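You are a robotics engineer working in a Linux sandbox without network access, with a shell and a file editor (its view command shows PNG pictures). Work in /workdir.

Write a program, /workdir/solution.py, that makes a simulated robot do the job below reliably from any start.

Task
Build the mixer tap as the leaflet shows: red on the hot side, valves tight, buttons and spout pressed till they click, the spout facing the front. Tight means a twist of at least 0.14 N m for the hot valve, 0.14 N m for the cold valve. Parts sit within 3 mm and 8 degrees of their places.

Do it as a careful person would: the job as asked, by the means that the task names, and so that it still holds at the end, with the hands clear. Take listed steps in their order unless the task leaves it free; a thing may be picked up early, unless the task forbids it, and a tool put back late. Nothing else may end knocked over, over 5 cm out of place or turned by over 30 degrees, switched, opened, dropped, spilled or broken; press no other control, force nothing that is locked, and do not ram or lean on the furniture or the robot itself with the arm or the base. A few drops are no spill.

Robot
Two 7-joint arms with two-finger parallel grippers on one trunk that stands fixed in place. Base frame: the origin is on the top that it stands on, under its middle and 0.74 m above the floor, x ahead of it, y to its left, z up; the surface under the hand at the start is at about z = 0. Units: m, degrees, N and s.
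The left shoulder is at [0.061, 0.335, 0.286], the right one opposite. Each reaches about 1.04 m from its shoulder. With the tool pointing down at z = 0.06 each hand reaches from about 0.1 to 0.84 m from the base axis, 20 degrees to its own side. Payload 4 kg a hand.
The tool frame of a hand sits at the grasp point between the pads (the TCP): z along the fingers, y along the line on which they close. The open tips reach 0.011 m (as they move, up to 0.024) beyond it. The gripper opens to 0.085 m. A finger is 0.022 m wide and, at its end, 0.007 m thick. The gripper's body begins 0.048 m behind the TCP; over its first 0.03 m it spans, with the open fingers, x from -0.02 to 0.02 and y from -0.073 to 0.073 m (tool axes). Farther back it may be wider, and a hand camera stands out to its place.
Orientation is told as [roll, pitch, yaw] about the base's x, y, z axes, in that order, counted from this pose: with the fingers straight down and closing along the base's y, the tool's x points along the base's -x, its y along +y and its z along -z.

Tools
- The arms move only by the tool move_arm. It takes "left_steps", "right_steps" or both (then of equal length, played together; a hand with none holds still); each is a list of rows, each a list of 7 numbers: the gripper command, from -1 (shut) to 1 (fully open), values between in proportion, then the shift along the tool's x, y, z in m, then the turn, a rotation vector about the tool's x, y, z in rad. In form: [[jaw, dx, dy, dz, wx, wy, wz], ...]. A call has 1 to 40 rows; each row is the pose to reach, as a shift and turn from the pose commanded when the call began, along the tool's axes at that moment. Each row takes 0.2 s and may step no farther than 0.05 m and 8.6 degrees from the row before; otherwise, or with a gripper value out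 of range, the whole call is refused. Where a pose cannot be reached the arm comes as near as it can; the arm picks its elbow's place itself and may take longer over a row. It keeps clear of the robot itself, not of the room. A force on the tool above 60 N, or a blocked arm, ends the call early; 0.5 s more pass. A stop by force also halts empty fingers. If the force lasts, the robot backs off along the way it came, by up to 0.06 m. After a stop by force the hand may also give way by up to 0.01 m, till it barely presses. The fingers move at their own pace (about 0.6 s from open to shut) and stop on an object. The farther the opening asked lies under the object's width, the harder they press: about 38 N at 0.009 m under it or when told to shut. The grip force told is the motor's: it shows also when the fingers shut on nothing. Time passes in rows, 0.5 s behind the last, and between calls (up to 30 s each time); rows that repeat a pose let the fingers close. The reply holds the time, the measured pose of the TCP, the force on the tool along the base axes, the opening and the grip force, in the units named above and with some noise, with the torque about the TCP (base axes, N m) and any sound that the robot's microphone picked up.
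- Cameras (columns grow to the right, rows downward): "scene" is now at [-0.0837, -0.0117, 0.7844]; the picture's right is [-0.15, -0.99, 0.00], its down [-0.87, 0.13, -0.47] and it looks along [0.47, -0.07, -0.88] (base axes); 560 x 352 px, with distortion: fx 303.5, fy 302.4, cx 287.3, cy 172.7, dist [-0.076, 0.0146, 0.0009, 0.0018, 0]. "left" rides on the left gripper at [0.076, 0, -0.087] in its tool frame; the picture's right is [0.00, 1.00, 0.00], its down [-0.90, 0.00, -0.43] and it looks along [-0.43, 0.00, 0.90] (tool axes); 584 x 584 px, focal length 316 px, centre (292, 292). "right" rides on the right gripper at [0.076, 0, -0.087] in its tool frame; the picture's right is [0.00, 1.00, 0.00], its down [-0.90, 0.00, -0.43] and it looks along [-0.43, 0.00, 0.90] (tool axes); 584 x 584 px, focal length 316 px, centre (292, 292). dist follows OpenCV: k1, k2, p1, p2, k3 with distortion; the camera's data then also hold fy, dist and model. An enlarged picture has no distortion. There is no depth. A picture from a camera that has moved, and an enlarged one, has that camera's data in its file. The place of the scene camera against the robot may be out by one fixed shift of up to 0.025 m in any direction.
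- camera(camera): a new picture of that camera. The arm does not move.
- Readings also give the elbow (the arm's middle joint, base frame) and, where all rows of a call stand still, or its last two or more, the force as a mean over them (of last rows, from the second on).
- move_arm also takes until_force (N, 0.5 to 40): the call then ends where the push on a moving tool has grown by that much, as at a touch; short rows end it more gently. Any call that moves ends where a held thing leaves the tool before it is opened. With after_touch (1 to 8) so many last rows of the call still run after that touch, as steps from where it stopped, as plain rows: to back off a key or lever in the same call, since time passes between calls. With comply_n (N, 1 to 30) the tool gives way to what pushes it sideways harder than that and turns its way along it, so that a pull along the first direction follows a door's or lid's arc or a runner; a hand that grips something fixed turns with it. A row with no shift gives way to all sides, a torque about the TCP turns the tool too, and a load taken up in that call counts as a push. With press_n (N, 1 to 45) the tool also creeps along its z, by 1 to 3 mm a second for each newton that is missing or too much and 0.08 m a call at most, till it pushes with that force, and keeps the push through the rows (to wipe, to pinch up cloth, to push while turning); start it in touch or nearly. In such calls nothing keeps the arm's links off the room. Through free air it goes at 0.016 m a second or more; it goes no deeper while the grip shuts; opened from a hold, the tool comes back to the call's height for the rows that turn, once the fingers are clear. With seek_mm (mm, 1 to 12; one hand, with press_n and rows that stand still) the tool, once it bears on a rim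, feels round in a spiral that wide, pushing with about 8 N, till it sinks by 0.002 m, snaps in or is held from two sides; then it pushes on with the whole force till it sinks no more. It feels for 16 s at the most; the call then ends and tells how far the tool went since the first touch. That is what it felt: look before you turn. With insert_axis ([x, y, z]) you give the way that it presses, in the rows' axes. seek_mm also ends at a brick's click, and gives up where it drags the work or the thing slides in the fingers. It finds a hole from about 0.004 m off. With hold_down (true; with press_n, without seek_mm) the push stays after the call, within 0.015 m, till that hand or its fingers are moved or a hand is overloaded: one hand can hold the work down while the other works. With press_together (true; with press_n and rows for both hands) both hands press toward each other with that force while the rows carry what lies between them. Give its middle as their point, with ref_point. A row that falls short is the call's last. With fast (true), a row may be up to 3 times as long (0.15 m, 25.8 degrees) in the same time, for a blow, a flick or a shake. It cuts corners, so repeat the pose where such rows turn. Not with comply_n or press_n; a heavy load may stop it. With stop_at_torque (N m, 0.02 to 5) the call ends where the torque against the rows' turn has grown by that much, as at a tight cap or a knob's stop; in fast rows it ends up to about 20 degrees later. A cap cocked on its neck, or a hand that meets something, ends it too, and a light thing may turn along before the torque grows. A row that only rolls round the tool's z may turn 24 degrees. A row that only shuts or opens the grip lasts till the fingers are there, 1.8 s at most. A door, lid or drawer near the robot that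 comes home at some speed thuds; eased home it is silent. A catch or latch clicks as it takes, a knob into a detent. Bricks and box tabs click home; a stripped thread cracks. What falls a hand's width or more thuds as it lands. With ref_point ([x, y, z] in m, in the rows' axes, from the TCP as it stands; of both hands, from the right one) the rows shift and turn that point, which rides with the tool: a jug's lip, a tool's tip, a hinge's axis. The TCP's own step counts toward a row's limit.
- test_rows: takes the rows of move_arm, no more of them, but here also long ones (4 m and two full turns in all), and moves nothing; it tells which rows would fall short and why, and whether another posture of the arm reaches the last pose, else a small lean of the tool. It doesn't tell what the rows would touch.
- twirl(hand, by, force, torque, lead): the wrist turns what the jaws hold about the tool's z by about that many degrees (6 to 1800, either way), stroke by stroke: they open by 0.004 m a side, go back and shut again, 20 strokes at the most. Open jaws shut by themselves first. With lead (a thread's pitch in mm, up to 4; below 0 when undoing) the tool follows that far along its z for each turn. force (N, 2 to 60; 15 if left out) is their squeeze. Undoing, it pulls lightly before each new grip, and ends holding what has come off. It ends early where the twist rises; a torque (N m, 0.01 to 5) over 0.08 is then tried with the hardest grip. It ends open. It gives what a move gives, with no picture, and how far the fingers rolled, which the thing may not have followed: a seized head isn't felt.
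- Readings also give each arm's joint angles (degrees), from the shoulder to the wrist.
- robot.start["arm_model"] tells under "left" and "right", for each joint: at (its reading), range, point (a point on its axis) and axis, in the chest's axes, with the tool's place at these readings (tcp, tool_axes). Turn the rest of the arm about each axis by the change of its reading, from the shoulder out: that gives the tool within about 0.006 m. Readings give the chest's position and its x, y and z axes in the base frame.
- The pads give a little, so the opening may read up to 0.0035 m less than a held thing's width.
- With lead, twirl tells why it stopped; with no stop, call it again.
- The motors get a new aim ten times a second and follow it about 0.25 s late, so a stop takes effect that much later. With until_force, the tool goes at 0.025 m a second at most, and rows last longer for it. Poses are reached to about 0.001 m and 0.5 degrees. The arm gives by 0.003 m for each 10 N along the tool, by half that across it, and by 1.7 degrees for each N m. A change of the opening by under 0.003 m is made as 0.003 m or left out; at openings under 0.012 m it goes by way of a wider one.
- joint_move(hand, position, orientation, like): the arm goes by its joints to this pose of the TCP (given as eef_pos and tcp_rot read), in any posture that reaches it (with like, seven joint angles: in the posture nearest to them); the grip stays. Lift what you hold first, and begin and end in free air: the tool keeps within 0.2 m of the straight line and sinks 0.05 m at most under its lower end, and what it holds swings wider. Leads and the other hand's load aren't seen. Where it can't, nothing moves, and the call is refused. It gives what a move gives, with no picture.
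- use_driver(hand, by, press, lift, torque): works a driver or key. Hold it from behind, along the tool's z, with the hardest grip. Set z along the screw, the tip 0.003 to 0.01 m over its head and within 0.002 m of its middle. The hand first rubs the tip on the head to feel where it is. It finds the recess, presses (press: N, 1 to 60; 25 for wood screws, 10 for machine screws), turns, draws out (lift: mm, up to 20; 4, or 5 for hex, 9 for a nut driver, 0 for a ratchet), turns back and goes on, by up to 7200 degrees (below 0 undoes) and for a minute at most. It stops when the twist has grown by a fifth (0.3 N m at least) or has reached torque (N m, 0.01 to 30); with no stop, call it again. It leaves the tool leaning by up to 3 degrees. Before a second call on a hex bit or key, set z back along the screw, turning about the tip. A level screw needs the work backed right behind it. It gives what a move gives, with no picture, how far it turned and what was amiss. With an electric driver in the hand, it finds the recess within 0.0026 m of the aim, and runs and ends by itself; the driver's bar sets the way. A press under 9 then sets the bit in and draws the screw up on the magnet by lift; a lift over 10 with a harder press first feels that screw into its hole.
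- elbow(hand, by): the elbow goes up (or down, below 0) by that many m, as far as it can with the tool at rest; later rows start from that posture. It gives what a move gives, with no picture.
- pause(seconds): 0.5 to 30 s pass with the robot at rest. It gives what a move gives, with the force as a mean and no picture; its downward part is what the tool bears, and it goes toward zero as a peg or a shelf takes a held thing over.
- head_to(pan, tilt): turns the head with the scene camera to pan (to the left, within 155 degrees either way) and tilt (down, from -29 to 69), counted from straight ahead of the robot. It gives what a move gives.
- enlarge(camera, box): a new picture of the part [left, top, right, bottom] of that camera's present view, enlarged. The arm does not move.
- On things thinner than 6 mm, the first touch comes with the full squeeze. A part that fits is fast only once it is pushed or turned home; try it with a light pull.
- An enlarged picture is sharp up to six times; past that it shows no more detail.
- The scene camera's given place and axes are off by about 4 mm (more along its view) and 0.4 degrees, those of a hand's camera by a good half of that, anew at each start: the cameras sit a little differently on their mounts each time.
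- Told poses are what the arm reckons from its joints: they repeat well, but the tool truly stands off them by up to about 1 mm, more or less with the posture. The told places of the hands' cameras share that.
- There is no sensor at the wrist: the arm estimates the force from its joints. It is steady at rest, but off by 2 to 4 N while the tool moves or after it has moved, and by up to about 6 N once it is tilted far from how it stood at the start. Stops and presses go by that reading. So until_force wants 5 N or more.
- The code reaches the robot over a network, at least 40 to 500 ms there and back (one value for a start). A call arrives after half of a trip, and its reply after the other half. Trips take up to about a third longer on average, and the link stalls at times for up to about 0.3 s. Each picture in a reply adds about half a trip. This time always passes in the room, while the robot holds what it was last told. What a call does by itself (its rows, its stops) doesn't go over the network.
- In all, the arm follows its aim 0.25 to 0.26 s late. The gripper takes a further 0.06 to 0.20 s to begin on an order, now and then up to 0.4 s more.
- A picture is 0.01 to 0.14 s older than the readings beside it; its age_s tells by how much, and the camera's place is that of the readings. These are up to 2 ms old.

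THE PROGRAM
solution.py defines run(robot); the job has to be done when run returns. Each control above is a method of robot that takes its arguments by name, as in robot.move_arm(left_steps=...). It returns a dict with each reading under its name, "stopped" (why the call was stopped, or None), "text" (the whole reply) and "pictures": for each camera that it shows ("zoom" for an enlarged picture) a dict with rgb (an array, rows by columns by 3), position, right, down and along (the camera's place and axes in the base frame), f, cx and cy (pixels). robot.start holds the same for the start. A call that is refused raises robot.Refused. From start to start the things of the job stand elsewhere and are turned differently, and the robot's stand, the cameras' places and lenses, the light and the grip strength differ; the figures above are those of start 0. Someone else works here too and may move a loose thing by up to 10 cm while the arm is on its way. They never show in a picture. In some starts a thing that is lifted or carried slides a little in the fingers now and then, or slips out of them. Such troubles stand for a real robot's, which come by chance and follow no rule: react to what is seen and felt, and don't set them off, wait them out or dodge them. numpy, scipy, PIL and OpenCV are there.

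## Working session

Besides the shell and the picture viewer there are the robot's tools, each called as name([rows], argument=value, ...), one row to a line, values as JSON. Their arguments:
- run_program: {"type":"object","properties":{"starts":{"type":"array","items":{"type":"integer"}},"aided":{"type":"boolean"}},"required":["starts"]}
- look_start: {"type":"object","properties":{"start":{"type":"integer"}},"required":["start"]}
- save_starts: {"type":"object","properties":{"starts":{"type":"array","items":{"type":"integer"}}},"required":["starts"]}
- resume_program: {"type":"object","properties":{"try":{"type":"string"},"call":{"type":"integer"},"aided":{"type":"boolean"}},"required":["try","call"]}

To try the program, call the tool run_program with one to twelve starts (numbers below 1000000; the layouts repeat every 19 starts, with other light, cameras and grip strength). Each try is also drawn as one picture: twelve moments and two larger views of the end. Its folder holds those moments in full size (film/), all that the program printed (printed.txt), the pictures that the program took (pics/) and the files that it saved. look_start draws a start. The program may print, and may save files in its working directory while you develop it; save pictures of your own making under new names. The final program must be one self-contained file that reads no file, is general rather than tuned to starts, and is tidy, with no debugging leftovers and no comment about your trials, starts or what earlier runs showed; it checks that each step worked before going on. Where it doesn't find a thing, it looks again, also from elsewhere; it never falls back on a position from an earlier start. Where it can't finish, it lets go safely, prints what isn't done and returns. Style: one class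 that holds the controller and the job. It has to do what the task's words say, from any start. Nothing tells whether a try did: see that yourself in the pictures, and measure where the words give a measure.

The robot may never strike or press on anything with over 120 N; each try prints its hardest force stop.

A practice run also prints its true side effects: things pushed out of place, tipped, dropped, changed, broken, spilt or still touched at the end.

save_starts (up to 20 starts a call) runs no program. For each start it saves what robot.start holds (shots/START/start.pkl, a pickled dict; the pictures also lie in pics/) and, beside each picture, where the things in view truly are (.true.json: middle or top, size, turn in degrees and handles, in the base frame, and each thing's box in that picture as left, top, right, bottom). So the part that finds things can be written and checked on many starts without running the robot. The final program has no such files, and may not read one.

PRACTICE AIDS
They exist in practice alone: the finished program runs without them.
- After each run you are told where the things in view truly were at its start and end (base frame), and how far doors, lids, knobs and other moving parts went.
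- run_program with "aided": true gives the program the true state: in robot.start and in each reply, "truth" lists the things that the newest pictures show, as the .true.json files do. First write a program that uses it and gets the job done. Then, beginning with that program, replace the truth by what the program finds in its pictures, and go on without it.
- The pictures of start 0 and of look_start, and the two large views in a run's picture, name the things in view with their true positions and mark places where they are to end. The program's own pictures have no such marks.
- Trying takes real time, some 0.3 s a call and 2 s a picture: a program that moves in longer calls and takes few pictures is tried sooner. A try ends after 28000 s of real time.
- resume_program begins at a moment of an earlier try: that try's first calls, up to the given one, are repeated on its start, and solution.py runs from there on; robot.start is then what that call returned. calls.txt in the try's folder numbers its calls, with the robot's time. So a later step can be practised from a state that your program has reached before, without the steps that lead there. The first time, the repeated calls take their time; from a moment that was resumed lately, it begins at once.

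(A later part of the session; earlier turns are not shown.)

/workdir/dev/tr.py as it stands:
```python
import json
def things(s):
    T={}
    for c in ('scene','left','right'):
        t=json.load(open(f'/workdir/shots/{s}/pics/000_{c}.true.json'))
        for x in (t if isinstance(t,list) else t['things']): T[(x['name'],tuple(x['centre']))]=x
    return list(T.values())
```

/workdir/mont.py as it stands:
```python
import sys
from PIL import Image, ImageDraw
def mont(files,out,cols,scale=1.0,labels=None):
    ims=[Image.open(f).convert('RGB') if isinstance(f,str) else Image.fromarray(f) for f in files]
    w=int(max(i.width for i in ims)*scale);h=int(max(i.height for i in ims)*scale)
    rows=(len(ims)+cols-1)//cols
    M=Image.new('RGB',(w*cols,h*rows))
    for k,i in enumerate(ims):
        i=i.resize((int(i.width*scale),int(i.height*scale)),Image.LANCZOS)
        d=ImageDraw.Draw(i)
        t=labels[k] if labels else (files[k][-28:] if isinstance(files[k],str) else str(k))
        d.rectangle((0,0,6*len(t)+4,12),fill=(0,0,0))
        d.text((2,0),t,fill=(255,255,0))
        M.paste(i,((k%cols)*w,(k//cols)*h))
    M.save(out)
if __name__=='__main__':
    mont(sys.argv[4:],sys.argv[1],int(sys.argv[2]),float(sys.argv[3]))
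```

```bash
cd /workdir && sed -n 1,290p src/p5.py
```

```text
    # ---- finding the parts

    def sightings(self, kind, view, point, reach, lifts, aloft=False):
        """The likeliest poses of a part near a point of a view, with their scores.

        The part is tried at these lifts over the floor or, if aloft, over the point.
        """
        poses = shift(*point - self.bench[:3, 3]) @ self.bench @ kind.rests @ shift(*-kind.shape.middle)
        hulls, ray = moved(poses, kind.shape.hull), view.camera[:3, 3] - point
        rises = np.add.outer(lifts, (self.floor(hulls) - hulls[..., 2]).max(1) * (not aloft))
        poses = np.tile(poses, (len(lifts), 1, 1))
        poses[:, :3, 3] += np.outer(rises, ray / ray[2])
        near = cropped(view, point, kind.size + reach, kind.cell)
        poses, scores = slide_over(kind.shape, near, poses, reach)
        return varied_best(poses, scores * (1 + favour(poses)), 4)

    def missing(self, kind):
        return len(sides_of(kind)) - sum(part.kind is kind for part in self.parts)

    def leads_for(self, kind, view):
        """Parts of one kind that a view may show, each with the evidence for it."""
        spots, crowd = busy_spots(view, min(kind.size, 0.06))
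        x, y, _ = moved(inv(self.bench), spots).T
        on_leaflet = (x > LEAFLET_FOOT + 0.02) & (abs(y - self.leaflet) < LEAFLET_WIDTH / 2 + 0.03)
        crowd *= (abs(y) < SIDE_WALL) & (x > FRONT_EDGE) & (x < BACK_WALL) & ~on_leaflet
        leads = [(*self.sightings(kind, view, spots[i], kind.size, (0.002,)), crowd[i])
                 for i in np.argsort(-crowd)[:int(0.4 / kind.size) + 2] if crowd[i]]
        for guesses, _, clutter in sorted(leads, key=lambda lead: -lead[1][0] - 0.2 * lead[2])[:7]:
            near = cropped(view, middle_of(kind, guesses[0]), kind.size + 0.01, kind.cell / 2)
            pose, seen = best_fit(kind, [near], guesses, 0.0005, 0.05, (1.6, 1.1, 0.8), self.floor)
            if not any(lead.kind is kind and norm(middle_of(kind, lead.pose) - middle_of(kind, pose)) < 0.012
                       for lead in self.false_leads):
                yield Record(kind=kind, pose=pose, tint=self.tint_of(kind, pose, near), step=None, views={},
                             evidence=(seen + 0.15 * clutter - 0.26) * np.sqrt(kind.size))

    def search(self, view):
        """Adds the parts that a view shows to the known ones: first the clear ones, then the faint."""
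        blank_out(view, self.things()[len(POSTS):])
        for bar in (0.05, 0):
            leads = [lead for kind in KINDS if self.missing(kind) for lead in self.leads_for(kind, view)]
            for part in sorted(leads, key=lambda lead: -lead.evidence):
                unclaimed = sample(view.rgb, project(view, moved(part.pose, part.kind.shape.hull)))[:, 3].mean()
                if part.evidence > bar and unclaimed > 0.5 and self.missing(part.kind):
                    self.parts.append(part)
                    blank_out(view, solids_of(part))

    def tint_of(self, kind, pose, view):
        if kind.tint is None:
            return None
        eye = moved(inv(pose), view.camera[:3, 3])[0]
        return hue_at(view, moved(pose, kind.tint[~self_hidden(kind.shape, kind.tint, eye)]))

    def survey(self):
        """Finds all loose parts anew, with the scene camera."""
        self.park(*HANDS)
        corners = [(x, y, 0.02) for x in (-0.25, 0.3) for y in (-SIDE_WALL, SIDE_WALL)]
        corners = project(self.overview(), moved(self.bench, np.array(corners)))
        self.parts = [part for part in self.parts if part.step]
        view = self.mosaic('scene', corners.min(0), corners.max(0), 4)
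        blank_out(view, moved_cylinders(self.bench, BOSS_POSTS))
        self.search(view)
        self.lost_track = False

    def part_for(self, step):
        """The loose part that a step needs. What the scene camera misses, the hands look for."""
        def candidates():
            return [part for part in self.parts
                    if part.kind is step.kind and not part.step and part.tint in (step.tint, None)]

        if self.lost_track or not candidates():
            self.survey()
        for x, y in product((0.05, -0.15, 0.22), (0.12, -0.12, 0.4, -0.4)):
            if not candidates():
                point = moved(self.bench, np.array([x, y, 0.02]))[0]
                self.work_with(self.hand_near(point))
                with suppress(RuntimeError):
                    self.aim_at(point, 0.12)
                    self.search(self.close_up(point, 0.17))
        if not candidates():
            self.false_leads.clear()
            raise RuntimeError('it is nowhere to be seen')
        place = (self.bench @ step.goals[0])[:3, 3]
        return min(candidates(), key=lambda part: norm(part.pose[:3, 3] - place) + (part.tint != step.tint))

    def locate(self, part):
        """Corrects the pose of a part with the hand camera, from where it is or else from elsewhere."""
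        kind, tried, floor = part.kind, [], None if part.step else self.floor
        reach = 0.012 if part.views or part.step else 0.03
        middle, radius = middle_of(kind, part.pose), kind.size + reach
        for look in range(3):
            if look:
                self.aim_at(middle, radius, tried)
            if self.box_round(middle, radius) is None:
                continue
            view = cropped(self.close_up(middle, radius), middle, radius, kind.cell / 3)
            tried.append(view)
            aloft = part.pose[2, 3] > 0.04
            guesses = [part.pose, *self.sightings(kind, view, middle, reach, (0, 0.005, 0.01), aloft)[0]]
            pose, seen = best_fit(kind, [view], guesses, 0.004, 0.2, floor=floor)
            tint = self.tint_of(kind, pose, view)
            if seen < CONVINCING * (0.7 if part.views and not look else 1) or kind.name == 'washer' and not tint:
                continue
            views = [*part.views.get(self.hand, [])[-2:], view]
            if len(views) > 1:
                common, common_seen = best_fit(kind, views, [part.pose, pose], 0.004, 0.2, floor=floor)
                pose, views = (common, views) if common_seen > 0.75 * seen else (pose, [view])
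            part.pose, part.tint, part.views = pose, tint or part.tint, {self.hand: views}
            return
        self.forget(part)
        raise RuntimeError('it is not where it was expected')

    def forget(self, part):
        self.parts = [other for other in self.parts if other is not part]
        self.false_leads.append(part)
        self.lost_track = True
        if part.step:
            part.step.part = None

    def check_hold(self):
        """Looks at how the part lies in the fingers. Tells how far that is from what was thought."""
        kind, before = self.held.part.kind, self.held.in_hand
        view = self.close_up(middle_of(kind, self.tool() @ before), kind.size + 0.008)
        tool, pads = self.tool(), shift(z=tip_reach(self.opening()) - 0.005)
        middle = middle_of(kind, tool @ before)
        slid = np.array([tool @ shift(z=z) @ pads @ turn('y', angle) @ inv(pads) @ before
                         for z, angle in product((-0.004, 0, 0.004, 0.008), range(-36, 37, 9))])
        coarse, near = (cropped(view, middle, kind.size + 0.008, kind.cell / fine) for fine in (1, 3))
        guesses = [tool @ self.held.as_taken, *varied_best(*slide_over(kind.shape, coarse, slid, 0.006), 3)[0]]
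        fits = [fit(kind.shape, [near], guess, [0.0007, 0.0007, 0.002, 0.05, 0.05, 0.05]) for guess in guesses]
        pose, (seen,) = max(fits, key=lambda result: result[1][0] + 0.05 * (result is fits[0]))
        if seen >= 0.8 * CONVINCING:
            self.held.in_hand = inv(tool) @ pose
            self.held.part.tint = self.tint_of(kind, pose, view) or self.held.part.tint
        return norm(moved(before, kind.shape.hull) - moved(self.held.in_hand, kind.shape.hull), axis=1).max()

    def check_place(self, step):
        """Looks at the place for a step. Tells by what shift the tap is off, and takes that into account."""
        place = self.bench @ step.axis
        middle = moved(place, step.kind.place.middle)[0]
        if self.box_round(middle, 0.04) is None:
            return HERE
        view = cropped(self.close_up(middle, 0.04), middle, 0.04, 0.00025)
        pose, (seen,) = fit(step.kind.place, [view], place, [0.002, 0.002, 0.0002, 1e-6, 1e-6, 1e-6])
        offset = shift(*(pose - place)[:2, 3]) if seen >= CONVINCING else HERE
        self.bench = self.bench_for[self.hand] = offset @ self.bench
        return offset

    # ---- taking and setting down

    def ways_to_put(self, hand, part, goals, in_hand, width, gap, least=0.0001):
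        """The goals (in the bench frame) at which a hand can set a part down and leave it.

        Gives these goals and the tool's pose as it hovers over each, with joint angles and strain.
        """
        askew = part.kind.aligned * (tilt_of(goals) < 1) * abs(wrapped(heading_of(goals), part.kind.period))
        goals = self.bench @ goals
        ends = goals @ inv(in_hand)
        hovers = ends.copy()
        hovers[:, :2, 3] -= 0.035 * ends[:, :2, 0]
        hovers[:, 2, 3] += HOVER - moved(goals, part.kind.shape.hull)[..., 2].min(1)
        stations = [(hovers, width), (ends @ shift(z=-STAND_OFF), width + gap), (ends, width + gap), (ends, width)]
        index, joints, strain = self.workable(hand, stations, part, least)
        return goals[index], hovers[index], joints, strain + 7 * askew[index]

    def plan_grasp(self, part, pose, goals, holds, hurried=False):
        """The handiest grasp of a part at this pose with which it can be set down at one of the goals, or None."""
        spun = pose @ turn('z', np.arange(0, 360, part.kind.period))
        near, best = self.hand_near(pose[:3, 3]), None
        options = [(grip.cost + 60 * (hand != near) + 40 * GAPS.index(gap), grip, hand, gap)
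                   for grip, hand, gap in product(holds, HANDS, GAPS)]
        for cost, grip, hand, gap in sorted(options, key=lambda option: option[0]):
            if best and (hurried or cost + 20 > best.cost):
                break
            grasps, opening = spun @ grip.tool, grip.width + gap
            stations = [(grasps @ shift(z=-STAND_OFF), opening), (shift(z=0.05) @ grasps, grip.width),
                        (grasps @ shift(z=-0.015), opening), (grasps, opening), (grasps, grip.width)]
            index, joints, strain = self.workable(hand, stations, part)
            if not len(index):
                continue
            _, _, ends, end_strain = self.ways_to_put(hand, part, goals, inv(grip.tool), grip.width, GAPS[-1])
            if not len(ends):
                continue
            strain = strain + (0.3 * abs(joints[:, None] - ends).max(2) + end_strain).min(1)
            cost += (strain + 0.4 * abs(joints - self.joints(hand)).max(1)).min()
            if not best or cost < best.cost:
                best = Record(cost=cost, hand=hand, grip=grip, opening=opening, goals=goals,
                              grasps=grasps[index], joints=joints, strain=strain)
        return best

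    def plan_for(self, part, goals, holds):
        """A grasp that leads to one of the goals, or else to a resting place from which one does."""
        plan = self.plan_grasp(part, part.pose, goals, holds)
        if plan or part.step or not part.views:
            return plan
        for places in self.resting_places(part):
            if self.plan_grasp(part, part.pose, places, holds, True):
                useful = [bool(self.plan_grasp(part, self.bench @ place, goals, holds, True)) for place in places]
                plan = self.plan_grasp(part, part.pose, places[useful], holds)
                if plan:
                    return plan

    def take(self, part, goals, holds, tint=None):
        """Grasps a part so as to suit some goals, or else some resting places. Gives the ones it suits."""
        for _ in range(5):
            before = part.pose
            plan = self.plan_for(part, goals, holds) if part.views or tilt_of(before) < 10 else None
            if plan:
                self.work_with(plan.hand)
                self.set_jaws(plan.opening)
                grasp = plan.grasps[self.travel(plan.grasps @ shift(z=-STAND_OFF), plan.joints, 2 * plan.strain)]
            elif part.views:
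                break
            else:
                self.work_with(self.hand_near(before[:3, 3]))
                self.aim_at(middle_of(part.kind, before), part.kind.size + 0.015)
            self.locate(part)
            if tint and part.tint not in (tint, None):
                raise RuntimeError('that is the one of the other colour')
            if plan:
                grasp = followed(part.kind, before, part.pose) @ grasp
                distance, angle = apart(self.tool() @ shift(z=STAND_OFF), grasp)
                if distance < 0.0025 and angle < 4:
                    self.grasp(part, grasp, plan.grip)
                    return plan.goals
        part.views = {}
        raise RuntimeError('there is no way to grasp it')

    def grasp(self, part, pose, grip):
        part.views = {}
        if self.creep_up(pose, -pose[:3, 2], (0.016, 0.006, 0)):
            if apart(self.tool(), pose)[0] > 0.003:
                raise RuntimeError('the fingers met something')
            self.slide(shift(z=0.0008) @ self.tool())
        self.set_jaws(0)
        if not -0.005 < self.opening() - grip.width < 0.005:
            self.set_jaws(grip.width + GAPS[0])
            raise RuntimeError('the fingers did not close on it')
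        in_hand = inv(self.tool()) @ part.pose
        self.held = Record(part=part, in_hand=in_hand, as_taken=in_hand, lean=grip.lean, gap=GAPS[-1],
                           origin=inv(self.bench) @ part.pose, setbacks=0)

    def lift(self):
        start, part = self.tool(), self.held.part
        rise = self.headroom(part, start @ self.held.in_hand)
        if self.feel(shift(z=0.015) @ start, 12):
            self.let_go()
            self.forget(part)
            raise RuntimeError('it does not come up freely')
        self.slide(shift(z=rise) @ start, 0.02)

    def carry_to(self, goals):
        """Brings the held part over one of some goals, and gives that goal in the base frame."""
        held = self.held
        for _ in range(3):
            for held.gap in GAPS:
                ends, hovers, joints, strain = self.ways_to_put(self.hand, held.part, goals, held.in_hand,
                                                                self.opening(), held.gap, -0.004)
                if len(ends):
                    break
            else:
                raise RuntimeError('it cannot be set down as it is held')
            best = self.travel(hovers, joints, strain)
            if self.check_hold() < 0.003:
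                break
        return ends[best]

    def move_over(self, goal):
        """Brings the held part straight over a goal, at its present height."""
        self.slide(shift(z=self.gap_over(goal)) @ goal @ inv(self.held.in_hand), 0.02, rest=1)

    def lower(self, goal, *heights):
        """Lowers the held part by stages to these heights over a goal. Tells whether it touched."""
        return self.creep_up(goal @ inv(self.held.in_hand), (0, 0, 1), heights)

    def gap_over(self, goal):
        return (self.tool() @ self.held.in_hand - goal)[2, 3]

    def let_go(self):
        held, self.held = self.held, None
        held.part.pose = self.tool() @ held.in_hand
        self.set_jaws(min(self.opening() + held.gap, FULLY_OPEN))
        self.back_off()

    def back_off(self):
        self.slide(self.tool() @ shift(z=-STAND_OFF), 0.015, rest=1)

    def set_down(self, goals):
        goal = self.carry_to(goals)
        self.move_over(goal)
```

```bash
cd /workdir && sed -n 290,520p src/p5.py; cat dev/log.py
```

```text
        self.move_over(goal)
        self.lower(goal, 0.015, -0.004)
        self.let_go()

    def resting_places(self, part):
        """For each tilt at which a part may be laid down, some goals on a free spot at either side."""
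        kind = part.kind
        grid = np.mgrid[0.03:0.3:0.02, -0.48:0.49:0.02, 0.03:0.04].reshape(3, -1).T
        spots = moved(self.bench, grid)
        level = np.ptp(self.floor(spots[:, None] + (kind.size + 0.005) * CIRCLE), axis=1) == 0
        room = np.minimum(self.clearance(self.hand, spots[:, None] + [0, 0, 0.12], 0, part),
                          cylinder_gaps(spots, self.things(part)))
        merit = level * np.minimum(room, kind.size + 0.05) - 0.05 * abs(grid[:, 1])
        spots = [grid[np.argmax(merit - (side * grid[:, 1] < 0.1))] for side in (1, -1)]
        for tilt in kind.lays:
            goals = np.array([shift(*spot) @ turn('z', heading) @ turn('y', tilt) @ turn('z', spin)
                              @ shift(*-kind.shape.middle) for spot, heading, spin
                              in product(spots, range(0, 360, 45), (kind.spins[0], kind.spins[0] + 180))])
            hulls = moved(self.bench @ goals, kind.shape.hull)
            goals[:, 2, 3] += (self.floor(hulls) - hulls[..., 2]).max(1)
            yield goals

    # ---- putting a part home

    def downward(self):
        return (-self.tool()[2, :3]).tolist()

    def insert(self, step):
        """Lowers the held part onto its place."""
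        kind, part = step.kind, self.held.part
        goal = self.carry_to(step.goals)
        goal = self.check_place(step) @ goal
        if self.tint_by_elimination(part) != step.tint:
            self.held.setbacks += 2
            raise RuntimeError('its colour does not show it to be the right one')
        entry, leeway = kind.entry - kind.home, kind.slack + 0.002 * (not kind.fastening)
        self.move_over(goal)
        self.clicked = False
        if not self.lower(goal, entry + 0.012):
            self.check_hold()
            self.lower(goal, entry + 0.006, entry + 0.0015, -0.004 - kind.travel)
        if self.gap_over(goal) > leeway:
            self.feel(shift(z=-0.004 - self.gap_over(goal)) @ self.tool(), TOUCH + 2)
        if self.gap_over(goal) > leeway:
            self.play(np.zeros((5, 6)), press_n=10, seek_mm=4, insert_axis=self.downward())
            self.feel(shift(z=-0.004 - self.gap_over(goal)) @ self.tool())
        if self.gap_over(goal) > leeway:
            raise RuntimeError('it does not go onto its place')
        step.part, step.fast, part.step = part, not kind.fastening, step

    def tint_by_elimination(self, part):
        others = [other.tint for other in self.parts if other.kind is part.kind and other is not part]
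        return part.tint or {'red': 'blue', 'blue': 'red'}.get(others[0] if others else None)

    def press(self):
        """Presses the held part till it clicks, or else shows by a light pull that it is fast."""
        part = self.held.part
        for force in (20, 28, 36):
            if not self.clicked:
                self.play(np.zeros((10, 6)), press_n=force, insert_axis=self.downward())
        if not self.clicked:
            self.slide(shift(z=0.0005) @ self.tool(), rest=2)
            if not self.feel(shift(z=0.006) @ self.tool(), 6):
                part.step.part, part.step = None, None
                raise RuntimeError('it does not click in')
        self.let_go()

    def tighten(self):
        """Screws the held valve down, and nips it up against its seat."""
        held, self.held = self.held, None
        pose = held.part.pose = self.tool() @ held.in_hand
        open_wide = held.part.kind.grips[0].width + 0.012
        for _ in range(5):
            if self.call('twirl', hand=self.hand, by=1500, force=15, torque=0.2, lead=THREAD_PITCH)['stopped']:
                self.jaws[self.hand] = open_wide
                self.play(np.outer(np.radians([0, -20, -40, -60, -60]), np.eye(6)[5]))
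                self.set_jaws(0)
                gripped = abs(self.opening() - held.part.kind.grips[0].width) < 0.005
                stopped = self.play(np.outer(np.radians(np.arange(1.5, 61, 1.5)), np.eye(6)[5]), stop_at_torque=TIGHT)
                self.set_jaws(open_wide)
                if gripped and stopped:
                    held.part.pose = shift(z=-held.part.kind.travel) @ pose
                    self.back_off()
                    return
        self.jaws[self.hand] = open_wide
        raise RuntimeError('it does not come tight')

    def swivel(self, step, angle):
        """Turns a part that sits on its place about its axis."""
        part = step.part
        self.take(part, step.goals, part.kind.grips)
        axis = inv(self.tool()) @ self.bench @ step.axis
        angles = np.linspace(0, angle, int(abs(angle) / 5) + 2)[1:]
        self.play([as_step(axis @ turn('z', a) @ inv(axis)) for a in [*angles, angle]], stop_at_torque=1)
        self.let_go()

    def sits(self, step):
        """Whether a step's part was last seen on its place."""
        kind, offset = step.kind, inv(self.bench @ step.goals[0]) @ step.part.pose
        depth = offset[2, 3] + kind.travel
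        return (norm(middle_of(kind, turn('z', -heading_of(offset)) @ offset)[:2] - kind.shape.middle[:2]) < 0.0025
                and tilt_of(offset) < 4.5 and -kind.slack < depth < kind.slack + kind.travel * (not step.fast)
                and step.part.tint in (step.tint, None))

    def inspect(self, step):
        """Sees that a part sits on its place, in doubt from more sides."""
        part = step.part
        for look in range(3):
            if look:
                self.aim_at(middle_of(step.kind, part.pose), step.kind.size + 0.012, part.views[self.hand])
            self.locate(part)
            if self.sits(step):
                return
        part.step = step.part = None
        raise RuntimeError('it does not sit on its place')

    def look_after_slip(self, step):
        """Sees whether a part that slipped has fallen onto its place."""
        part, self.slipped = self.slipped, None
        part.pose, part.views = self.bench @ step.goals[0], {}
        if not part.step:
            step.part, step.fast, part.step = part, not step.kind.fastening, step
        self.aim_at(middle_of(step.kind, part.pose), step.kind.size + 0.012)
        self.lost_track = False
        self.inspect(step)

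    def fetch(self, step):
        """Takes up the part for a step. One that lies awkwardly is first laid down in a better way."""
        while not self.held:
            goals = self.take(self.part_for(step), step.goals, step.kind.grips, step.tint)
            self.lift()
            if goals is not step.goals:
                self.set_down(goals)
                step.turnovers += 1
                if step.turnovers % 3 == 0:
                    raise RuntimeError('it does not come to lie so that it can be fitted')

    def fasten(self, step):
        threaded = step.kind.fastening == 'thread'
        if self.held and threaded and self.held.lean:
            self.let_go()
        if not self.held:
            self.clicked = False
            self.take(step.part, step.goals, [grip for grip in step.kind.grips if not (threaded and grip.lean)])
        self.tighten() if threaded else self.press()
        step.fast = True

    def install(self, step):
        """Does what is left to do of one step."""
        if self.slipped:
            self.look_after_slip(step)
        if not step.part:
            self.fetch(step)
            self.insert(step)
        if not step.fast:
            self.fasten(step)
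        if self.held:
            self.let_go()
        for _ in range(4):
            self.inspect(step)
            askew = wrapped(heading_of(inv(self.bench) @ step.part.pose), step.kind.period)
            if not step.kind.aligned or abs(askew) < 4:
                return
            self.swivel(step, -askew)
        raise RuntimeError('it does not stay turned the right way')

    # ---- the whole job

    def recover(self, for_good=False):
        """After a setback, brings the working hand clear. A part that keeps failing is put back."""
        with suppress(RuntimeError):
            if self.held and self.held.part.step:
                self.let_go()
            elif self.held:
                self.held.setbacks += 1
                if self.feel(shift(z=max(HOVER - (self.tool() @ self.held.in_hand)[2, 3], 0.001)) @ self.tool(), 15):
                    self.let_go()
                elif for_good or self.held.setbacks > 1:
                    self.put_back()
            elif self.tool()[2, 3] < 0.16:
                self.set_jaws(max(self.jaws[self.hand], min(self.opening() + GAPS[-1], FULLY_OPEN)))
                self.back_off()

    def put_back(self):
        for goals in (self.held.origin[None], *self.resting_places(self.held.part)):
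            with suppress(RuntimeError):
                if self.held:
                    self.set_down(goals)

    def persist(self, title, action, *arguments):
        """Tries an action several times. Tells whether it succeeded."""
        for tries_left in range(7, -1, -1):
            try:
                action(*arguments)
                return True
            except (RuntimeError, self.robot.Refused) as setback:
                print(f'{title}: {setback}')
                self.recover(for_good=not tries_left)
        return False

    def review(self, step):
        self.work_with(self.hand_near((self.bench @ step.axis)[:3, 3]))
        if step.part:
            self.aim_at(middle_of(step.kind, step.part.pose), step.kind.size + 0.015)
        self.install(step)

    def build(self):
        if not self.persist('finding the bench', self.get_bearings):
            print('Not done: nothing is fitted, as the bench was not found.')
            return
        steps = make_steps(self.hot_side)
        undone = list(dropwhile(lambda step: self.persist(step.title, self.install, step), steps))
        if not undone:
            undone = [step for step in steps[:-1] if step.kind.aligned and not self.persist(step.title, self.review, step)]
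        self.persist('clearing the hands', self.park, *HANDS)
        print('Not done: ' + ', '.join(step.title for step in undone) + '.' if undone else 'The tap is built.')


def run(robot):
    TapBuilder(robot).build()


# ======== development logging ========
import pickle, time, json, traceback
np.set_printoptions(precision=1, suppress=True, linewidth=200)
LOG = {'views': [], 'events': [], 'truth': {}}
def _mm(p): return (1000 * np.asarray(p)).round(1)
def _pose(p): return f'{_mm(p[:3,3])} t{tilt_of(p):.1f} h{heading_of(p):.0f}'
_fit, _best_fit = fit, best_fit
LAST = {}
def best_fit(kind, views, guesses, rise, tip, *a, **k):
    pose, seen = _best_fit(kind, views, guesses, rise, tip, *a, **k)
    if rise > 0.001:
        print(f'      look#{len(LOG["views"])-1}x{len(views)} {kind.name} seen {seen:.2f} {_pose(pose)}', DEV.err(kind, pose)); LOG['views'][-1]['found'] = (kind.name, pose, seen)
    return pose, seen
def fit(shape, views, pose, spread, *a):
    r = _fit(shape, views, pose, spread, *a); LAST.setdefault('fits', []).append(r[1][0]); return r
class Dev(TapBuilder):
    ncall = 0
    def say(self, *a): print(f'[{self.readings["clock"]:6.1f} c{self.ncall} cpu{time.process_time():.0f}]', *a)
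    def err(self, kind, pose):
        T = [t for t in self.readings.get('truth', []) if kind.name in t['name'].split()[-1]]
        if not T: return ''
        m = middle_of(kind, pose); t = min(T, key=lambda t: norm(m - t['centre']))
        return f'| err {_mm(m - t["centre"])} true tilt {t["tilt"]} yaw {t["yaw"]}'
    def call(self, control, **arguments):
        self.ncall += 1
        try: r = super().call(control, **arguments)
        except self.robot.Refused as e:
            self.ncall -= 1; self.say('REFUSED', control, e); raise
        for line in r['text'].splitlines():
            if line.startswith('heard') or line.startswith('fingers rolled'): self.say('   ', line[:100])
        if r['stopped'] and 'until_force' not in arguments: self.say('    stopped', control, r['stopped'][:90])
        return r
    def enlarged(self, camera, box):
        v = super().enlarged(camera, box)
        LOG['views'].append(dict(name=camera, focal=v.focal, centre=v.centre, camera=v.camera, opening=v.opening, call=self.ncall, bench=self.bench,
                                 tool=self.tool(), truth=self.readings.get('truth'), mount=self.mounts[camera],
                                 held=self.held and (self.held.part.kind.name, self.held.in_hand), who=traceback.extract_stack()[-3].name))
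        return v
    def calibrate(self, hand):
        super().calibrate(hand); self.say('calibrated', hand, _pose(self.bench), 'mount', _mm(as_step(self.mounts[hand])), 'drift', _mm(self.drift[hand]), 'hot', self.hot_side)
    def find_bench(self):
        LAST.clear(); r = super().find_bench(); self.say('bench', _pose(r[1]), 'leaflet', round(self.leaflet, 3), 'seen', round(LAST['fits'][-1], 2)); return r
    def search(self, view):
        n = len(self.parts); LOG['events'].append(('search', len(LOG['views']), self.bench, self.leaflet, [(p.kind.name, p.pose) for p in self.parts]))
        super().search(view); self.say('search')
        for p in self.parts[n:]:
            e = self.err(p.kind, p.pose)
            if not QUIET: print('     ', p.kind.name, p.tint, _pose(p.pose), e)
    def locate(self, part, *a):
        LOG['events'].append(('locate', len(LOG['views']), part.kind.name, part.pose, bool(part.step)))
        super().locate(part, *a)
    def grasp(self, part, pose, grip):
        super().grasp(part, pose, grip); self.say('grasped', part.kind.name, self.hand, 'lean', grip.lean, 'cost', grip.cost, 'opening', self.opening(), 'tool', _pose(self.tool() @ DOWN))
    def check_hold(self):
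        LAST.clear(); b = self.held.in_hand; r = super().check_hold(); k = self.held.part.kind
        d = inv(b) @ self.held.in_hand; LOG['views'][-1]['found'] = (k.name, self.tool() @ self.held.in_hand, max(LAST['fits']))
        print(f'      hold#{len(LOG["views"])-1} moved {1000*r:.1f} seen {np.round(LAST["fits"],2).tolist()} d {_mm(middle_of(k,self.held.in_hand)-middle_of(k,b))} tilt {tilt_of(d):.1f} spin {heading_of(d):.1f}', self.err(k, self.tool() @ self.held.in_hand)); return r
    def check_place(self, step):
        LAST.clear(); g = super().check_place(step); print(f'      place#{len(LOG["views"])-1}', np.round(LAST.get('fits', []), 2).tolist(), _mm(g[:2, 3]))
        LOG['views'][-1]['place'] = (step.kind.name, self.bench @ step.axis); return g
    def gap_over(self, goal):
        g = super().gap_over(goal)
        if LAST.get('gap') != g: print(f'      gap {1000*g:.1f}', _mm((self.tool() @ self.held.in_hand - goal)[:2, 3]), self.readings[self.hand + '_ft_force'])
        LAST['gap'] = g; return g
    def feel(self, goal, force=TOUCH):
        r = super().feel(goal, force)
        print('        feel', 'TOUCH' if r else '', _mm((self.tool() - goal)[:3, 3]), round(apart(self.tool(), goal)[1], 1))
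        return r
    def play(self, steps, **o):
        a = self.tool(); r = super().play(steps, **o)
        if 'press_n' in o or 'stop_at_torque' in o: self.say('    ', {k: v for k, v in o.items() if k != 'insert_axis'}, 'went', _mm((self.tool() - a)[:3, 3]), round(apart(a, self.tool())[1], 1), self.readings[self.hand + '_moment'])
        return r
    def install(self, step):
        self.say('==', step.title); super().install(step)
        o = inv(self.bench @ step.goals[0]) @ shift(z=step.kind.travel) @ step.part.pose; self.say('   done', step.title, _pose(o))
    def set_down(self, goals):
        self.say('set_down'); super().set_down(goals)
    def recover(self, *a, **k):
        self.dump(); super().recover(*a, **k)
    def dump(self):
        class P(pickle.Pickler):
            def persistent_id(s, o):
                if isinstance(o, Record) and hasattr(o, 'rests'): return o.name
                if isinstance(o, Record) and hasattr(o, 'rgb'): return 'view'
        d = {k: v for k, v in self.__dict__.items() if k not in ('robot', 'lenses')}; d['readings'] = {k: v for k, v in self.readings.items() if k != 'pictures'}
        with open(f'state{self.ncall}.pkl', 'wb') as h: P(h).dump(d)
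        self.say('dump', traceback.format_exc().count('File'), ' < '.join(l.split(' in ')[-1] for l in traceback.format_exc().splitlines()[::-1] if 'File' in l))
    def job(self): self.build()
QUIET = True
class Tee:
    def __init__(self, out): self.out, self.lines, self.line = out, [], ''
    def flush(self): pass
    def write(self, text):
        self.lines.append(text); self.line += text
        if self.line.endswith('\n'):
            if self.line[0] not in '[ ' or self.line.endswith('] end\n'): self.out.write(self.line)
            self.line = ''
def run(robot):
    global DEV
    import sys; sys.stdout = Tee(sys.stdout)
    DEV = Dev(robot)
    try: DEV.job()
    finally:
        DEV.say('end'); open('log.txt', 'w').write(''.join(sys.stdout.lines)); sys.stdout = sys.stdout.out; pickle.dump(LOG, open('log.pkl', 'wb'))
```

```bash
cd /workdir && cat src/p2.py
```

```text
# ------------------------------------------------------------------------------------- sight

VOXEL = 0.0005
FINE = (2, 1.2, 0.7, 0.35)  # mm: the search widths of a close fit


def make_view(rgb, focal, centre, camera, opening=None):
    """A picture without distortion. The opening is that of the fingers in a hand's picture.

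    Where the picture has a fourth channel and that is 0, its edges are ignored.
    """
    return Record(rgb=rgb, focal=focal, centre=np.array(centre), camera=camera, opening=opening, fields={})


def pixels(view, seen):
    """The pixels of points that are given in the camera's frame."""
    return view.centre + view.focal * seen[..., :2] / np.maximum(seen[..., 2:], 1e-3)


def project(view, points):
    return pixels(view, (points - view.camera[:3, 3]) @ view.camera[:3, :3])


def at_height(view, pixel, z):
    """The points at height z that these pixels show."""
    ray = (pixel - view.centre) / view.focal @ view.camera[:3, :2].T + view.camera[:3, 2]
    return view.camera[:3, 3] + ray * (z - view.camera[2, 3]) / np.minimum(ray[..., 2:], -1e-3)


def magnification(view, point):
    """Pixels per metre at a point."""
    return view.focal / ((point - view.camera[:3, 3]) @ view.camera[:3, 2])


def sample(image, pixel):
    count = pixel.size // 2
    grid = np.zeros((count // 1024 * 1024 + 1024, 2), np.float32)
    grid[:count] = pixel.reshape(-1, 2) - 0.5
    values = cv2.remap(image, grid.reshape(-1, 1024, 2), None, cv2.INTER_LINEAR)
    return values.reshape(len(grid), -1)[:count].reshape(*pixel.shape[:-1], -1)


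def cropped(view, point, radius, cell):
    """The part of a view round a point, with pixels no finer than cell."""
    scale, size = magnification(view, point), np.array(view.rgb.shape[1::-1])
    middle, shrink = project(view, point), min(1, 1 / (cell * scale))
    low = np.clip(middle - 1.25 * radius * scale, 0, size - 40).astype(int)
    high = np.clip(middle + 1.25 * radius * scale, low + 40, size).astype(int)
    rgb = cv2.resize(view.rgb[low[1]:high[1], low[0]:high[0]], None, fx=shrink, fy=shrink,
                     interpolation=cv2.INTER_AREA)
    return make_view(rgb, view.focal * shrink, (view.centre - low) * shrink, view.camera, view.opening)


def blank_out(view, cylinders):
    """Has the edges ignored where these cylinders show in a view."""
    if view.rgb.shape[2] == 3:
        view.rgb = np.dstack([view.rgb, np.ones_like(view.rgb[..., 0])])
    mask = view.rgb[..., 3].copy()
    for a, b, radius in zip(cylinders[:, :3], cylinders[:, 3:6], cylinders[:, 6] + 0.003):
        rim = radius * CIRCLE[:, :2] @ np.linalg.svd([b - a])[2][1:]
        ends = np.r_[a + rim - 0.002 * unit(b - a), b + rim + 0.002 * unit(b - a)]
        if (magnification(view, ends) > 0).all():
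            cv2.fillConvexPoly(mask, cv2.convexHull(project(view, ends).astype(np.int32)), 0)
    view.rgb[..., 3], view.fields = mask, {}


def stitched(tiles):
    """One view out of several enlarged ones that were taken from the same place."""
    focal, size = tiles[0].focal, np.array(tiles[0].rgb.shape[1::-1])
    low = np.min([-t.centre / t.focal for t in tiles], 0) * focal
    high = np.max([(size - t.centre) / t.focal for t in tiles], 0) * focal
    width, height = (int(n) for n in high - low)
    total = np.zeros((height, width, 4), np.float32)
    for tile in tiles:
        feather = np.outer(*(np.bartlett(n + 2)[1:-1] ** 2 for n in tile.rgb.shape[:2]))[..., None]
        scale = focal / tile.focal
        warp = np.c_[scale * np.eye(2), (0.5 - tile.centre) * scale - low - 0.5]
        total += cv2.warpAffine(np.dstack([tile.rgb * feather, feather]).astype(np.float32), warp, (width, height))
    rgb = (total[..., :3] / np.maximum(total[..., 3:], 1e-20)).round().astype(np.uint8)
    return make_view(rgb, focal, -low, tiles[0].camera, tiles[0].opening)


def gradients(view):
    """The gradients of a view as vectors of twice their angle, and their energy."""
    image = cv2.GaussianBlur(16 * np.sqrt(view.rgb[..., :3].astype(np.float32) + 4), (0, 0), 0.8)
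    gx, gy = cv2.Scharr(image, -1, 1, 0) / 32, cv2.Scharr(image, -1, 0, 1) / 32
    xx, yy, xy = (np.einsum('ijk,ijk->ij', a, b) for a, b in ((gx, gx), (gy, gy), (gx, gy)))
    return np.dstack([xx - yy, 2 * xy]) * view.rgb[..., 3:].min(2, initial=1, keepdims=True), xx + yy


def edge_field(view, blur=0.0):
    """The edges of a view as vectors of twice their angle, about 1 long whatever their contrast."""
    if 'sharp' not in view.fields:
        vectors, energy = gradients(view)
        level = cv2.GaussianBlur(energy, (0, 0), 2.0) + 0.3 * energy + 3 * np.median(energy[::3, ::3]) + 1
        view.fields['sharp'] = vectors / level[..., None]
    octave = round(2 * np.log2(max(blur, 0.5)))
    if octave <= -2:
        return view.fields['sharp']
    if octave not in view.fields:
        gain = np.float32(np.sqrt(1 + 2.0 ** octave))
        view.fields[octave] = cv2.GaussianBlur(view.fields['sharp'], (0, 0), 2 ** (octave / 2)) * gain
    return view.fields[octave]


def doubled(normals):
    return np.stack([normals[:, 0] ** 2 - normals[:, 1] ** 2, 2 * normals[:, 0] * normals[:, 1]], 1)


def pattern_of(line):
    """What an outline expects of the edge field, less what mere straight lines would give."""
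    expected = doubled(line.normal)
    expected -= line.weight @ expected / (line.weight.sum() + 1e-9)
    return expected * line.weight[:, None] / max(line.weight.sum(), 0.6 * line.total, 1e-9)


def make_shape(pieces, loops=(), gap=0.002):
    """The edges of a thing made of turned pieces, and of closed loops of straight edges.

    A piece is a profile and its pose. The profile's corners run anticlockwise; each is radius and
    height in mm, then optionally the weight of its rim and that of the outline of the next side.
    """
    rims, sides, hull, profiles = [], [], [], []
    for corners, pose in pieces:
        table = np.array([(corner + (1, 1))[:4] for corner in corners], float)
        profile = table[:, :2] / 1000
        runs = np.roll(profile, -1, 0) - profile
        normals = unit(runs[:, ::-1] * [1, -1])
        origin, (x, y, z) = pose[:3, 3], pose[:3, :3].T
        profiles.append((profile, origin, z))
        for i, (radius, height) in enumerate(profile):
            angles = np.linspace(0, 2 * np.pi, max(12, int(2 * np.pi * radius / gap)), endpoint=False)[:, None]
            out = np.cos(angles) * x + np.sin(angles) * y
            hull.append(origin + radius * out + height * z)
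            if radius > 0 and table[i, 2] > 0:
                bisector = unit(normals[i] + normals[i - 1])
                rims.append(np.c_[hull[-1], np.cross(z, out), bisector[0] * out + bisector[1] * z,
                                  np.full(len(out), table[i, 2])])
            count = int(norm(runs[i]) / gap + 0.4)
            if normals[i, 0] > 0.1 and table[i, 3] > 0:
                sides += [np.r_[profile[i] + runs[i] * (k + 0.5) / count, normals[i], table[i, 3], origin, x, y, z]
                          for k in range(count)]
    for loop in loops:
        loop = np.array(loop) / 1000
        for a, b in zip(loop, np.roll(loop, -1, 0)):
            rims.append([np.r_[p, unit(b - a), 0, 0, 1, 1] for p in np.linspace(a, b, int(norm(b - a) / gap / 2))])
    hull = np.concatenate(hull)
    low = hull.min(0) - 0.002
    solid = np.zeros(((hull.max(0) + 0.002 - low) / VOXEL).astype(int) + 1, bool)
    for profile, origin, axis in profiles:
        fill_turned(solid, low, profile, origin, axis)
    return Record(rims=np.concatenate(rims), sides=np.reshape(sides, (-1, 17)), low=low, solid=solid,
                  hull=hull[::max(1, len(hull) // 150)], middle=(hull.min(0) + hull.max(0)) / 2, sketches={})


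def fill_turned(solid, low, profile, origin, axis):
    """Marks the voxels that lie inside one turned piece."""
    (radius, top), bottom = profile.max(0), profile[:, 1].min() - 0.001
    section = np.zeros((int((top - bottom) * 1e4) + 20, int(radius * 1e4) + 20), np.uint8)
    cv2.fillPoly(section, [np.round((profile - [0, bottom]) * 1e4).astype(np.int32)], 1)
    ends, pad = origin + np.outer([bottom, top], axis), radius * np.sqrt(1.0001 - axis ** 2)
    first = np.maximum((ends.min(0) - pad - low) / VOXEL, 0).astype(int)
    last = np.minimum((ends.max(0) + pad - low) / VOXEL + 1, solid.shape).astype(int)
    grid = np.ix_(*[(low[k] + (np.arange(first[k], last[k]) + 0.5) * VOXEL - origin[k]).astype(np.float32)
                    for k in range(3)])
    z = sum(g * np.float32(a) for g, a in zip(grid, axis))
    r = np.sqrt(np.maximum(sum(g * g for g in grid) - z * z, 0))
    solid[tuple(map(slice, first, last))] |= section[
        np.clip(((z - np.float32(bottom)) * 1e4).astype(np.int16), 0, len(section) - 1),
        np.minimum((r * 1e4).astype(np.int16), section.shape[1] - 1)] > 0


def self_hidden(shape, points, eye):
    steps = np.arange(0.0005, 0.06, 0.0012)[:, None]
    cells = (((points - shape.low)[:, None] + unit(eye - points)[:, None] * steps) / VOXEL).astype(np.int32)
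    return shape.solid.ravel()[np.ravel_multi_index(np.moveaxis(cells, -1, 0), shape.solid.shape, 'clip')].any(1)


def edges_from(shape, eye):
    """The rims and outlines that an eye sees: rows of point, tangent, outward normal and weight."""
    r, height, out, up, weight = shape.sides[:, :5].T[..., None]
    origin, x, y, z = np.split(shape.sides[:, 5:], 4, 1)
    ex, ey, ez = (((eye - origin) * axis).sum(1, keepdims=True) for axis in (x, y, z))
    cosine = (out * r - up * (ez - height)) / (out * np.hypot(ex, ey) + 1e-9)
    edges = [shape.rims]
    for side in (1, -1):
        angle = np.arctan2(ey, ex) + side * np.arccos(np.clip(cosine, -1, 1))
        e = np.cos(angle) * x + np.sin(angle) * y
        rows = np.c_[origin + r * e + height * z, out * z - up * e, out * e + up * z, weight]
        edges.append(rows[abs(cosine[:, 0]) < 0.97])
    edges = np.concatenate(edges)
    return edges[~self_hidden(shape, edges[:, :3] + 0.0006 * edges[:, 6:9], eye)]


def sketch_from(shape, eye):
    """A thinned-out edges_from that is kept for all eyes in about that direction."""
    key = (*np.round(6 * unit(eye - shape.middle)), norm(eye) < 0.45)
    if key not in shape.sketches:
        edges = edges_from(shape, shape.middle + unit(np.array(key[:3])) * (0.2 if key[3] else 0.8))
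        shape.sketches[key] = edges[::len(edges) // 130 + 1].astype(np.float32)
    return shape.sketches[key]


def outline(shape, view, seen_pose, edges_of=edges_from):
    """Where the edges of a shape, posed in the camera's frame, fall in a view."""
    rotation, position = seen_pose[:3, :3], seen_pose[:3, 3]
    edges = edges_of(shape, -position @ rotation)
    seen = edges[:, :3] @ rotation.T + position
    pixel, scale = pixels(view, seen), view.focal / seen[:, 2]
    tangent = 1e4 * (pixels(view, seen + 1e-4 * edges[:, 3:6] @ rotation.T) - pixel)
    length = np.hypot(*tangent.T) + 1e-9
    weight = edges[:, 9] * np.minimum(length / scale, 1)
    keep = (pixel > 3).all(1) & (pixel < np.array(view.rgb.shape[1::-1]) - 3).all(1) & (weight > 0.05)
    if view.opening is not None:
        keep &= ~behind_fingers(seen, view.opening)
    return Record(points=edges[keep, :3], pixel=pixel[keep], weight=weight[keep], scale=scale[keep],
                  normal=(tangent[:, ::-1] * [1, -1] / length[:, None])[keep], total=weight.sum())


def support(shape, view, seen_pose):
    """How well a view bears out the edges of a posed shape: 0 by chance, near 1 at best."""
    line = outline(shape, view, seen_pose)
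    if len(line.pixel) < 12:
        return 0.0
    found = sample(edge_field(view, 0.0002 * line.scale.mean()), line.pixel)
    return float((found / np.maximum(norm(found, axis=1), 1)[:, None] * pattern_of(line)).sum())


def align(shape, views, seen_pose, spread, widths):
    """The numbers x with which seen_pose(x, view) lays the shape's edges best on those of the views.

    spread tells how far each number may lie from 0; widths (mm) narrow the search round by round.
    """
    spread = np.asarray(spread, float)
    x, steps = np.zeros(len(spread)), np.linspace(-3, 3, 31)
    for width in np.array(widths) / 1000:
        slopes, profiles, weights = [], [], []
        for view in views:
            line = outline(shape, view, seen_pose(x, view))
            if len(line.pixel) < 8:
                continue
            nudged = pixels(view, moved(np.array([seen_pose(x + d, view) for d in 1e-5 * np.eye(len(x))]), line.points))
            slopes.append((((nudged - line.pixel) * line.normal).sum(2) * 1e5 / line.scale / width).T)
            across = line.pixel[:, None] + (line.normal * line.scale[:, None] * width)[:, None] * steps[:, None]
            found = sample(edge_field(view, 0.15 * width * line.scale.mean()), across)
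            profiles.append(np.maximum((found * doubled(line.normal)[:, None]).sum(2), 0) ** 2)
            weights.append(line.weight)
        if not slopes:
            break
        slopes, profiles, weights = map(np.concatenate, (slopes, profiles, weights))
        change = np.zeros(len(x))
        for sigma in (1.2, 1, 0.8, 0.7, 0.6, 0.5, 0.45, 0.4, 0.4, 0.4):
            votes = profiles * np.exp(-0.5 * ((steps - (slopes @ change)[:, None]) / sigma) ** 2)
            mass = votes.sum(1)
            pull = slopes.T * (0.1 * weights * mass / (mass + 0.3) / sigma ** 2)
            change = np.linalg.solve(pull @ slopes + np.diag(spread ** -2),
                                     pull @ (votes @ steps / (mass + 1e-9)) - x / spread ** 2)
        x = x + change
    return x


def fit(shape, views, pose, spread, widths=FINE):
    """Refines a pose; spread is that of its shift and its turn (rad). Gives the pose and its support in each view.

    The shape may look a little larger or smaller than drawn, so its size tells its distance only roughly.
    """
    pivot = shift(*moved(pose, shape.middle)[0])
    local = inv(pivot) @ pose
    seen_pivot = {id(view): inv(view.camera) @ pivot for view in views}

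    def seen_pose(x, view):
        return seen_pivot[id(view)] @ as_pose(x) @ np.diag([1 + x[6]] * 3 + [1]) @ local

    x = align(shape, views, seen_pose, [*spread, 0.008], widths)
    return pivot @ as_pose(x) @ local, [support(shape, view, seen_pose(x, view)) for view in views]


def slide_over(shape, view, poses, reach):
    """Slides each pose over a view by up to reach. Gives the best place of each and its score."""
    middles = moved(poses, shape.middle)[:, 0]
    span = 2 * int(reach * magnification(view, middles[0]) / 2 + 1)
    field = np.pad(edge_field(view, 1.4), ((span, span), (span, span), (0, 0))).view(np.complex64)[..., 0]
    windows = np.lib.stride_tricks.sliding_window_view(field, (2 * span + 1,) * 2)[..., ::2, ::2]
    slides, scores = np.zeros((len(poses), 2)), np.zeros(len(poses))
    for i, seen_pose in enumerate(inv(view.camera) @ poses):
        line = outline(shape, view, seen_pose, sketch_from)
        columns, rows = line.pixel.astype(int).T
        match = np.einsum('i,ijk', (pattern_of(line) @ [1, -1j]).astype(np.complex64), windows[rows, columns]).real
        scores[i], slides[i] = match.max(), np.unravel_index(match.argmax(), match.shape)[::-1]
    poses = poses.copy()
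    poses[:, :3, 3] += at_height(view, project(view, middles) + 2 * slides - span, middles[:, 2:]) - middles
    return poses, scores


def busy_spots(view, size, z=0.025):
    """Places at height z where bold edges of many directions crowd within size, and how densely."""
    if 'bold' not in view.fields:
        vectors, energy = gradients(view)
        bold = np.dstack([vectors, norm(vectors, axis=2)]) / (energy[..., None] + 100)
        view.fields['bold'] = cv2.resize(bold, None, fx=0.25, fy=0.25, interpolation=cv2.INTER_AREA)
    scale = magnification(view, at_height(view, np.array(view.rgb.shape[1::-1]) / 2, z))
    smooth = cv2.GaussianBlur(view.fields['bold'], (0, 0), 0.4 * size * scale / 4)
    crowd = smooth[..., 2] - norm(smooth[..., :2], axis=2)
    peaks = crowd == ndimage.maximum_filter(crowd, int(size * scale / 4) + 3)
    return at_height(view, 4 * np.argwhere(peaks)[:, ::-1] + 2, z), crowd[peaks] / crowd.max()


def hue_at(view, points):
    """'red' or 'blue' if many of these points look so, else None."""
    if len(points) < 3:
        return None
    red, green, blue = np.log(sample(view.rgb, project(view, points))[:, :3] + 8.0).T
    shares = {'red': np.mean(red - green > 0.42), 'blue': np.mean(blue - red > 0.45)}
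    return max(shares, key=shares.get) if max(shares.values()) > 0.25 else None


def is_wood(rgb):
    """Tells the warm table top from the board, the paper and the walls."""
    warmth = np.log(rgb[..., 0] + 8.0) - np.log(rgb[..., 2] + 8.0)
    return warmth > np.percentile(warmth, 90) - 0.35
```

```bash
cd /workdir && cat dev/o.py dev/ed.py dev/w2.py dev/pl.py; ls dev runs | head -120
```

```text
# offline helpers
import sys, pickle, glob, json, time, os
sys.path.insert(0,'/workdir'); sys.path.insert(0,'/workdir/dev')
exec(''.join(open(f'/workdir/src/p{i}.py').read() for i in (1,2,3,4,5)))
from mont import mont
from tr import things as true_things
np.set_printoptions(precision=2, suppress=True, linewidth=200)
KIND={k.name:k for k in KINDS}
class Run:
    def __init__(s,d):
        s.d=d if d.startswith('/') else '/workdir/runs/'+d; s.log=pickle.load(open(s.d+'/log.pkl','rb')); s.files=sorted(glob.glob(s.d+'/pics/*_zoom.png'))
        s.start=int(s.d.split('start')[-1]); s.V=s.log['views']; assert len(s.files)==len(s.V),(len(s.files),len(s.V))
    def view(s,i):
        m=s.V[i]; return make_view(cv2.imread(s.files[i])[:,:,::-1].copy(),m['focal'],m['centre'],m['camera'],m['opening'])
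    def searches(s): return [e for e in s.log['events'] if e[0]=='search']
    def mosaic(s,k=0):
        e=s.searches()[k]; i=e[1]; j=i
        while s.V[j-1]['name']=='scene' and s.V[j-1]['who']!='overview' and s.V[j-1]['focal']>500: j-=1
        return stitched([s.view(n) for n in range(j,i)]) if j<i else s.view(i-1)
    def builder(s,k=0):
        class R: start=pickle.load(open(f'/workdir/shots/{s.start%19}/start.pkl','rb'))
        b=TapBuilder(R); e=s.searches()[k]; b.bench,b.leaflet=e[2],e[3]
        b.parts=[Record(kind=KIND[n],pose=p,step=1,tint=None) for n,p in e[4]]; return b
def draw(view,shape,pose,img=None,col=(0,255,0),s=1):
    img=(cv2.resize(view.rgb[...,:3],None,fx=s,fy=s,interpolation=cv2.INTER_CUBIC) if s!=1 else view.rgb[...,:3].copy()) if img is None else img
    L=outline(shape,view,inv(view.camera)@pose)
    for (u,v),w in zip(L.pixel*s,L.weight): cv2.circle(img,(int(u*16-8),int(v*16-8)),12,col,-1,cv2.LINE_AA,4)
    return img
def save(img,n): cv2.imwrite('/workdir/v/'+n+'.png',img[:,:,::-1])
def ps(p): return f'{(1000*p[:3,3]).round(1)} t{tilt_of(p):.1f} h{heading_of(p):.0f}'
def oldview(n,opening=None):
    d=json.load(open(n+'.json')); c=np.eye(4); c[:3]=np.c_[d['right'],d['down'],d['along'],d['position']]
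    return make_view(cv2.imread(n+'.png')[:,:,::-1].copy(),d['f'],(d['cx'],d['cy']),c,opening)

def state(run,call):
    class U(pickle.Unpickler):
        def persistent_load(s,p): return KIND.get(p)
    class R: start=pickle.load(open(f'/workdir/shots/{int(run.split("start")[-1])%19}/start.pkl','rb'))
    b=TapBuilder(R); b.__dict__.update(U(open(f'/workdir/runs/{run}/state{call}.pkl','rb')).load()); return b
class F:
    def __init__(s,p): s.p='/workdir/'+p; s.s=open(s.p).read()
    def sub(s,a,b):
        assert a in s.s,a
        s.s=s.s.replace(a,b); return s
    def cut(s,a,b,new):
        i=s.s.index(a); j=s.s.index(b,i) if b else len(s.s); s.s=s.s[:i]+new+s.s[j:]; return s
    def save(s): open(s.p,'w').write(s.s)
exec(open('/workdir/dev/o.py').read())
r=Run(sys.argv[1]); ims=[]
for i in map(int,sys.argv[2:]):
    v=r.view(i); m=r.V[i]; print(i,m['who'],m['opening'],m['call']); sc=400/max(v.rgb.shape[:2])
    a=cv2.resize(v.rgb,None,fx=sc,fy=sc,interpolation=cv2.INTER_AREA); b=a
    if 'found' in m: b=draw(v,KIND[m['found'][0]].shape,m['found'][1],a.copy(),s=sc)
    if 'place' in m: b=draw(v,KIND[m['place'][0]].place,m['place'][1],a.copy(),s=sc)
    pad=lambda x:np.pad(x[:400,:400],((0,400-min(400,x.shape[0])),(0,400-min(400,x.shape[1])),(0,0)))
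    ims.append(np.vstack([pad(a),pad(b)]))
save(np.hstack(ims),'a')
exec(open('/workdir/dev/o.py').read())
def rest(b):
    for h in HANDS:
        b.hand=h; j,s=postures(h,b.rest_pose()[None]); q=j[0][s[0].argmin()]; b.rest_joints[h]=q; b.readings={**b.readings,h+'_joint angles':q}
for n in sys.argv[1:]:
    r=Run(n); v=r.mosaic(); b=r.builder(); blank_out(v,moved_cylinders(b.bench,BOSS_POSTS)); b.search(v); rest(b); b.lost_track=False
    out=[]
    for st in make_steps(1):
        p=b.part_for(st); t0=time.process_time(); p.views={1:1}; pl=b.plan_for(p,st.goals,p.kind.grips); k=pl and pl.goals is not st.goals
        if not pl or k or pl.cost>100: out.append(f"{st.title}(t{tilt_of(p.pose):.0f}) "+(f"{'REGRASP ' if k else ''}{pl.hand[0]} l{pl.grip.lean} c{pl.grip.cost:.0f}/{pl.cost:.0f}" if pl else 'NONE')+f" {time.process_time()-t0:.1f}s")
        p.step=st; p.pose=shift(z=-st.kind.travel)@b.bench@st.goals[0]
    print(n,'; '.join(out))
dev:
base.py
e1.py
e2.py
e3.py
e4.py
e5.py
e6.py
e7.py
ed.py
full.py
k0.py
log.py
mk.sh
mod.py
o.py
off.py
pl.py
pl2.py
pl3.py
s1.py
s2.py
s3.py
s4.py
s4.sh
s5.py
t1.py
t2.py
t3.py
tr.py
tu_cover.py
tu_hbr.py
tu_spout.py
tu_wv.py
tune.py
vis.py
w1.py
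w2.py

runs:
002_start0
003_start0
004_start5
005_start11
005_start8
005_start9
006_start11
006_start12
006_start6
006_start8
007_start12
008_start12
009_start0
009_start1
009_start10
009_start16
010_start13
010_start14
010_start15
010_start17
010_start2
010_start3
010_start4
010_start7
011_start8
012_start0
012_start16
012_start8
013_start0
013_start16
013_start8
014_start8
015_start8
016_start16
017_start16
```

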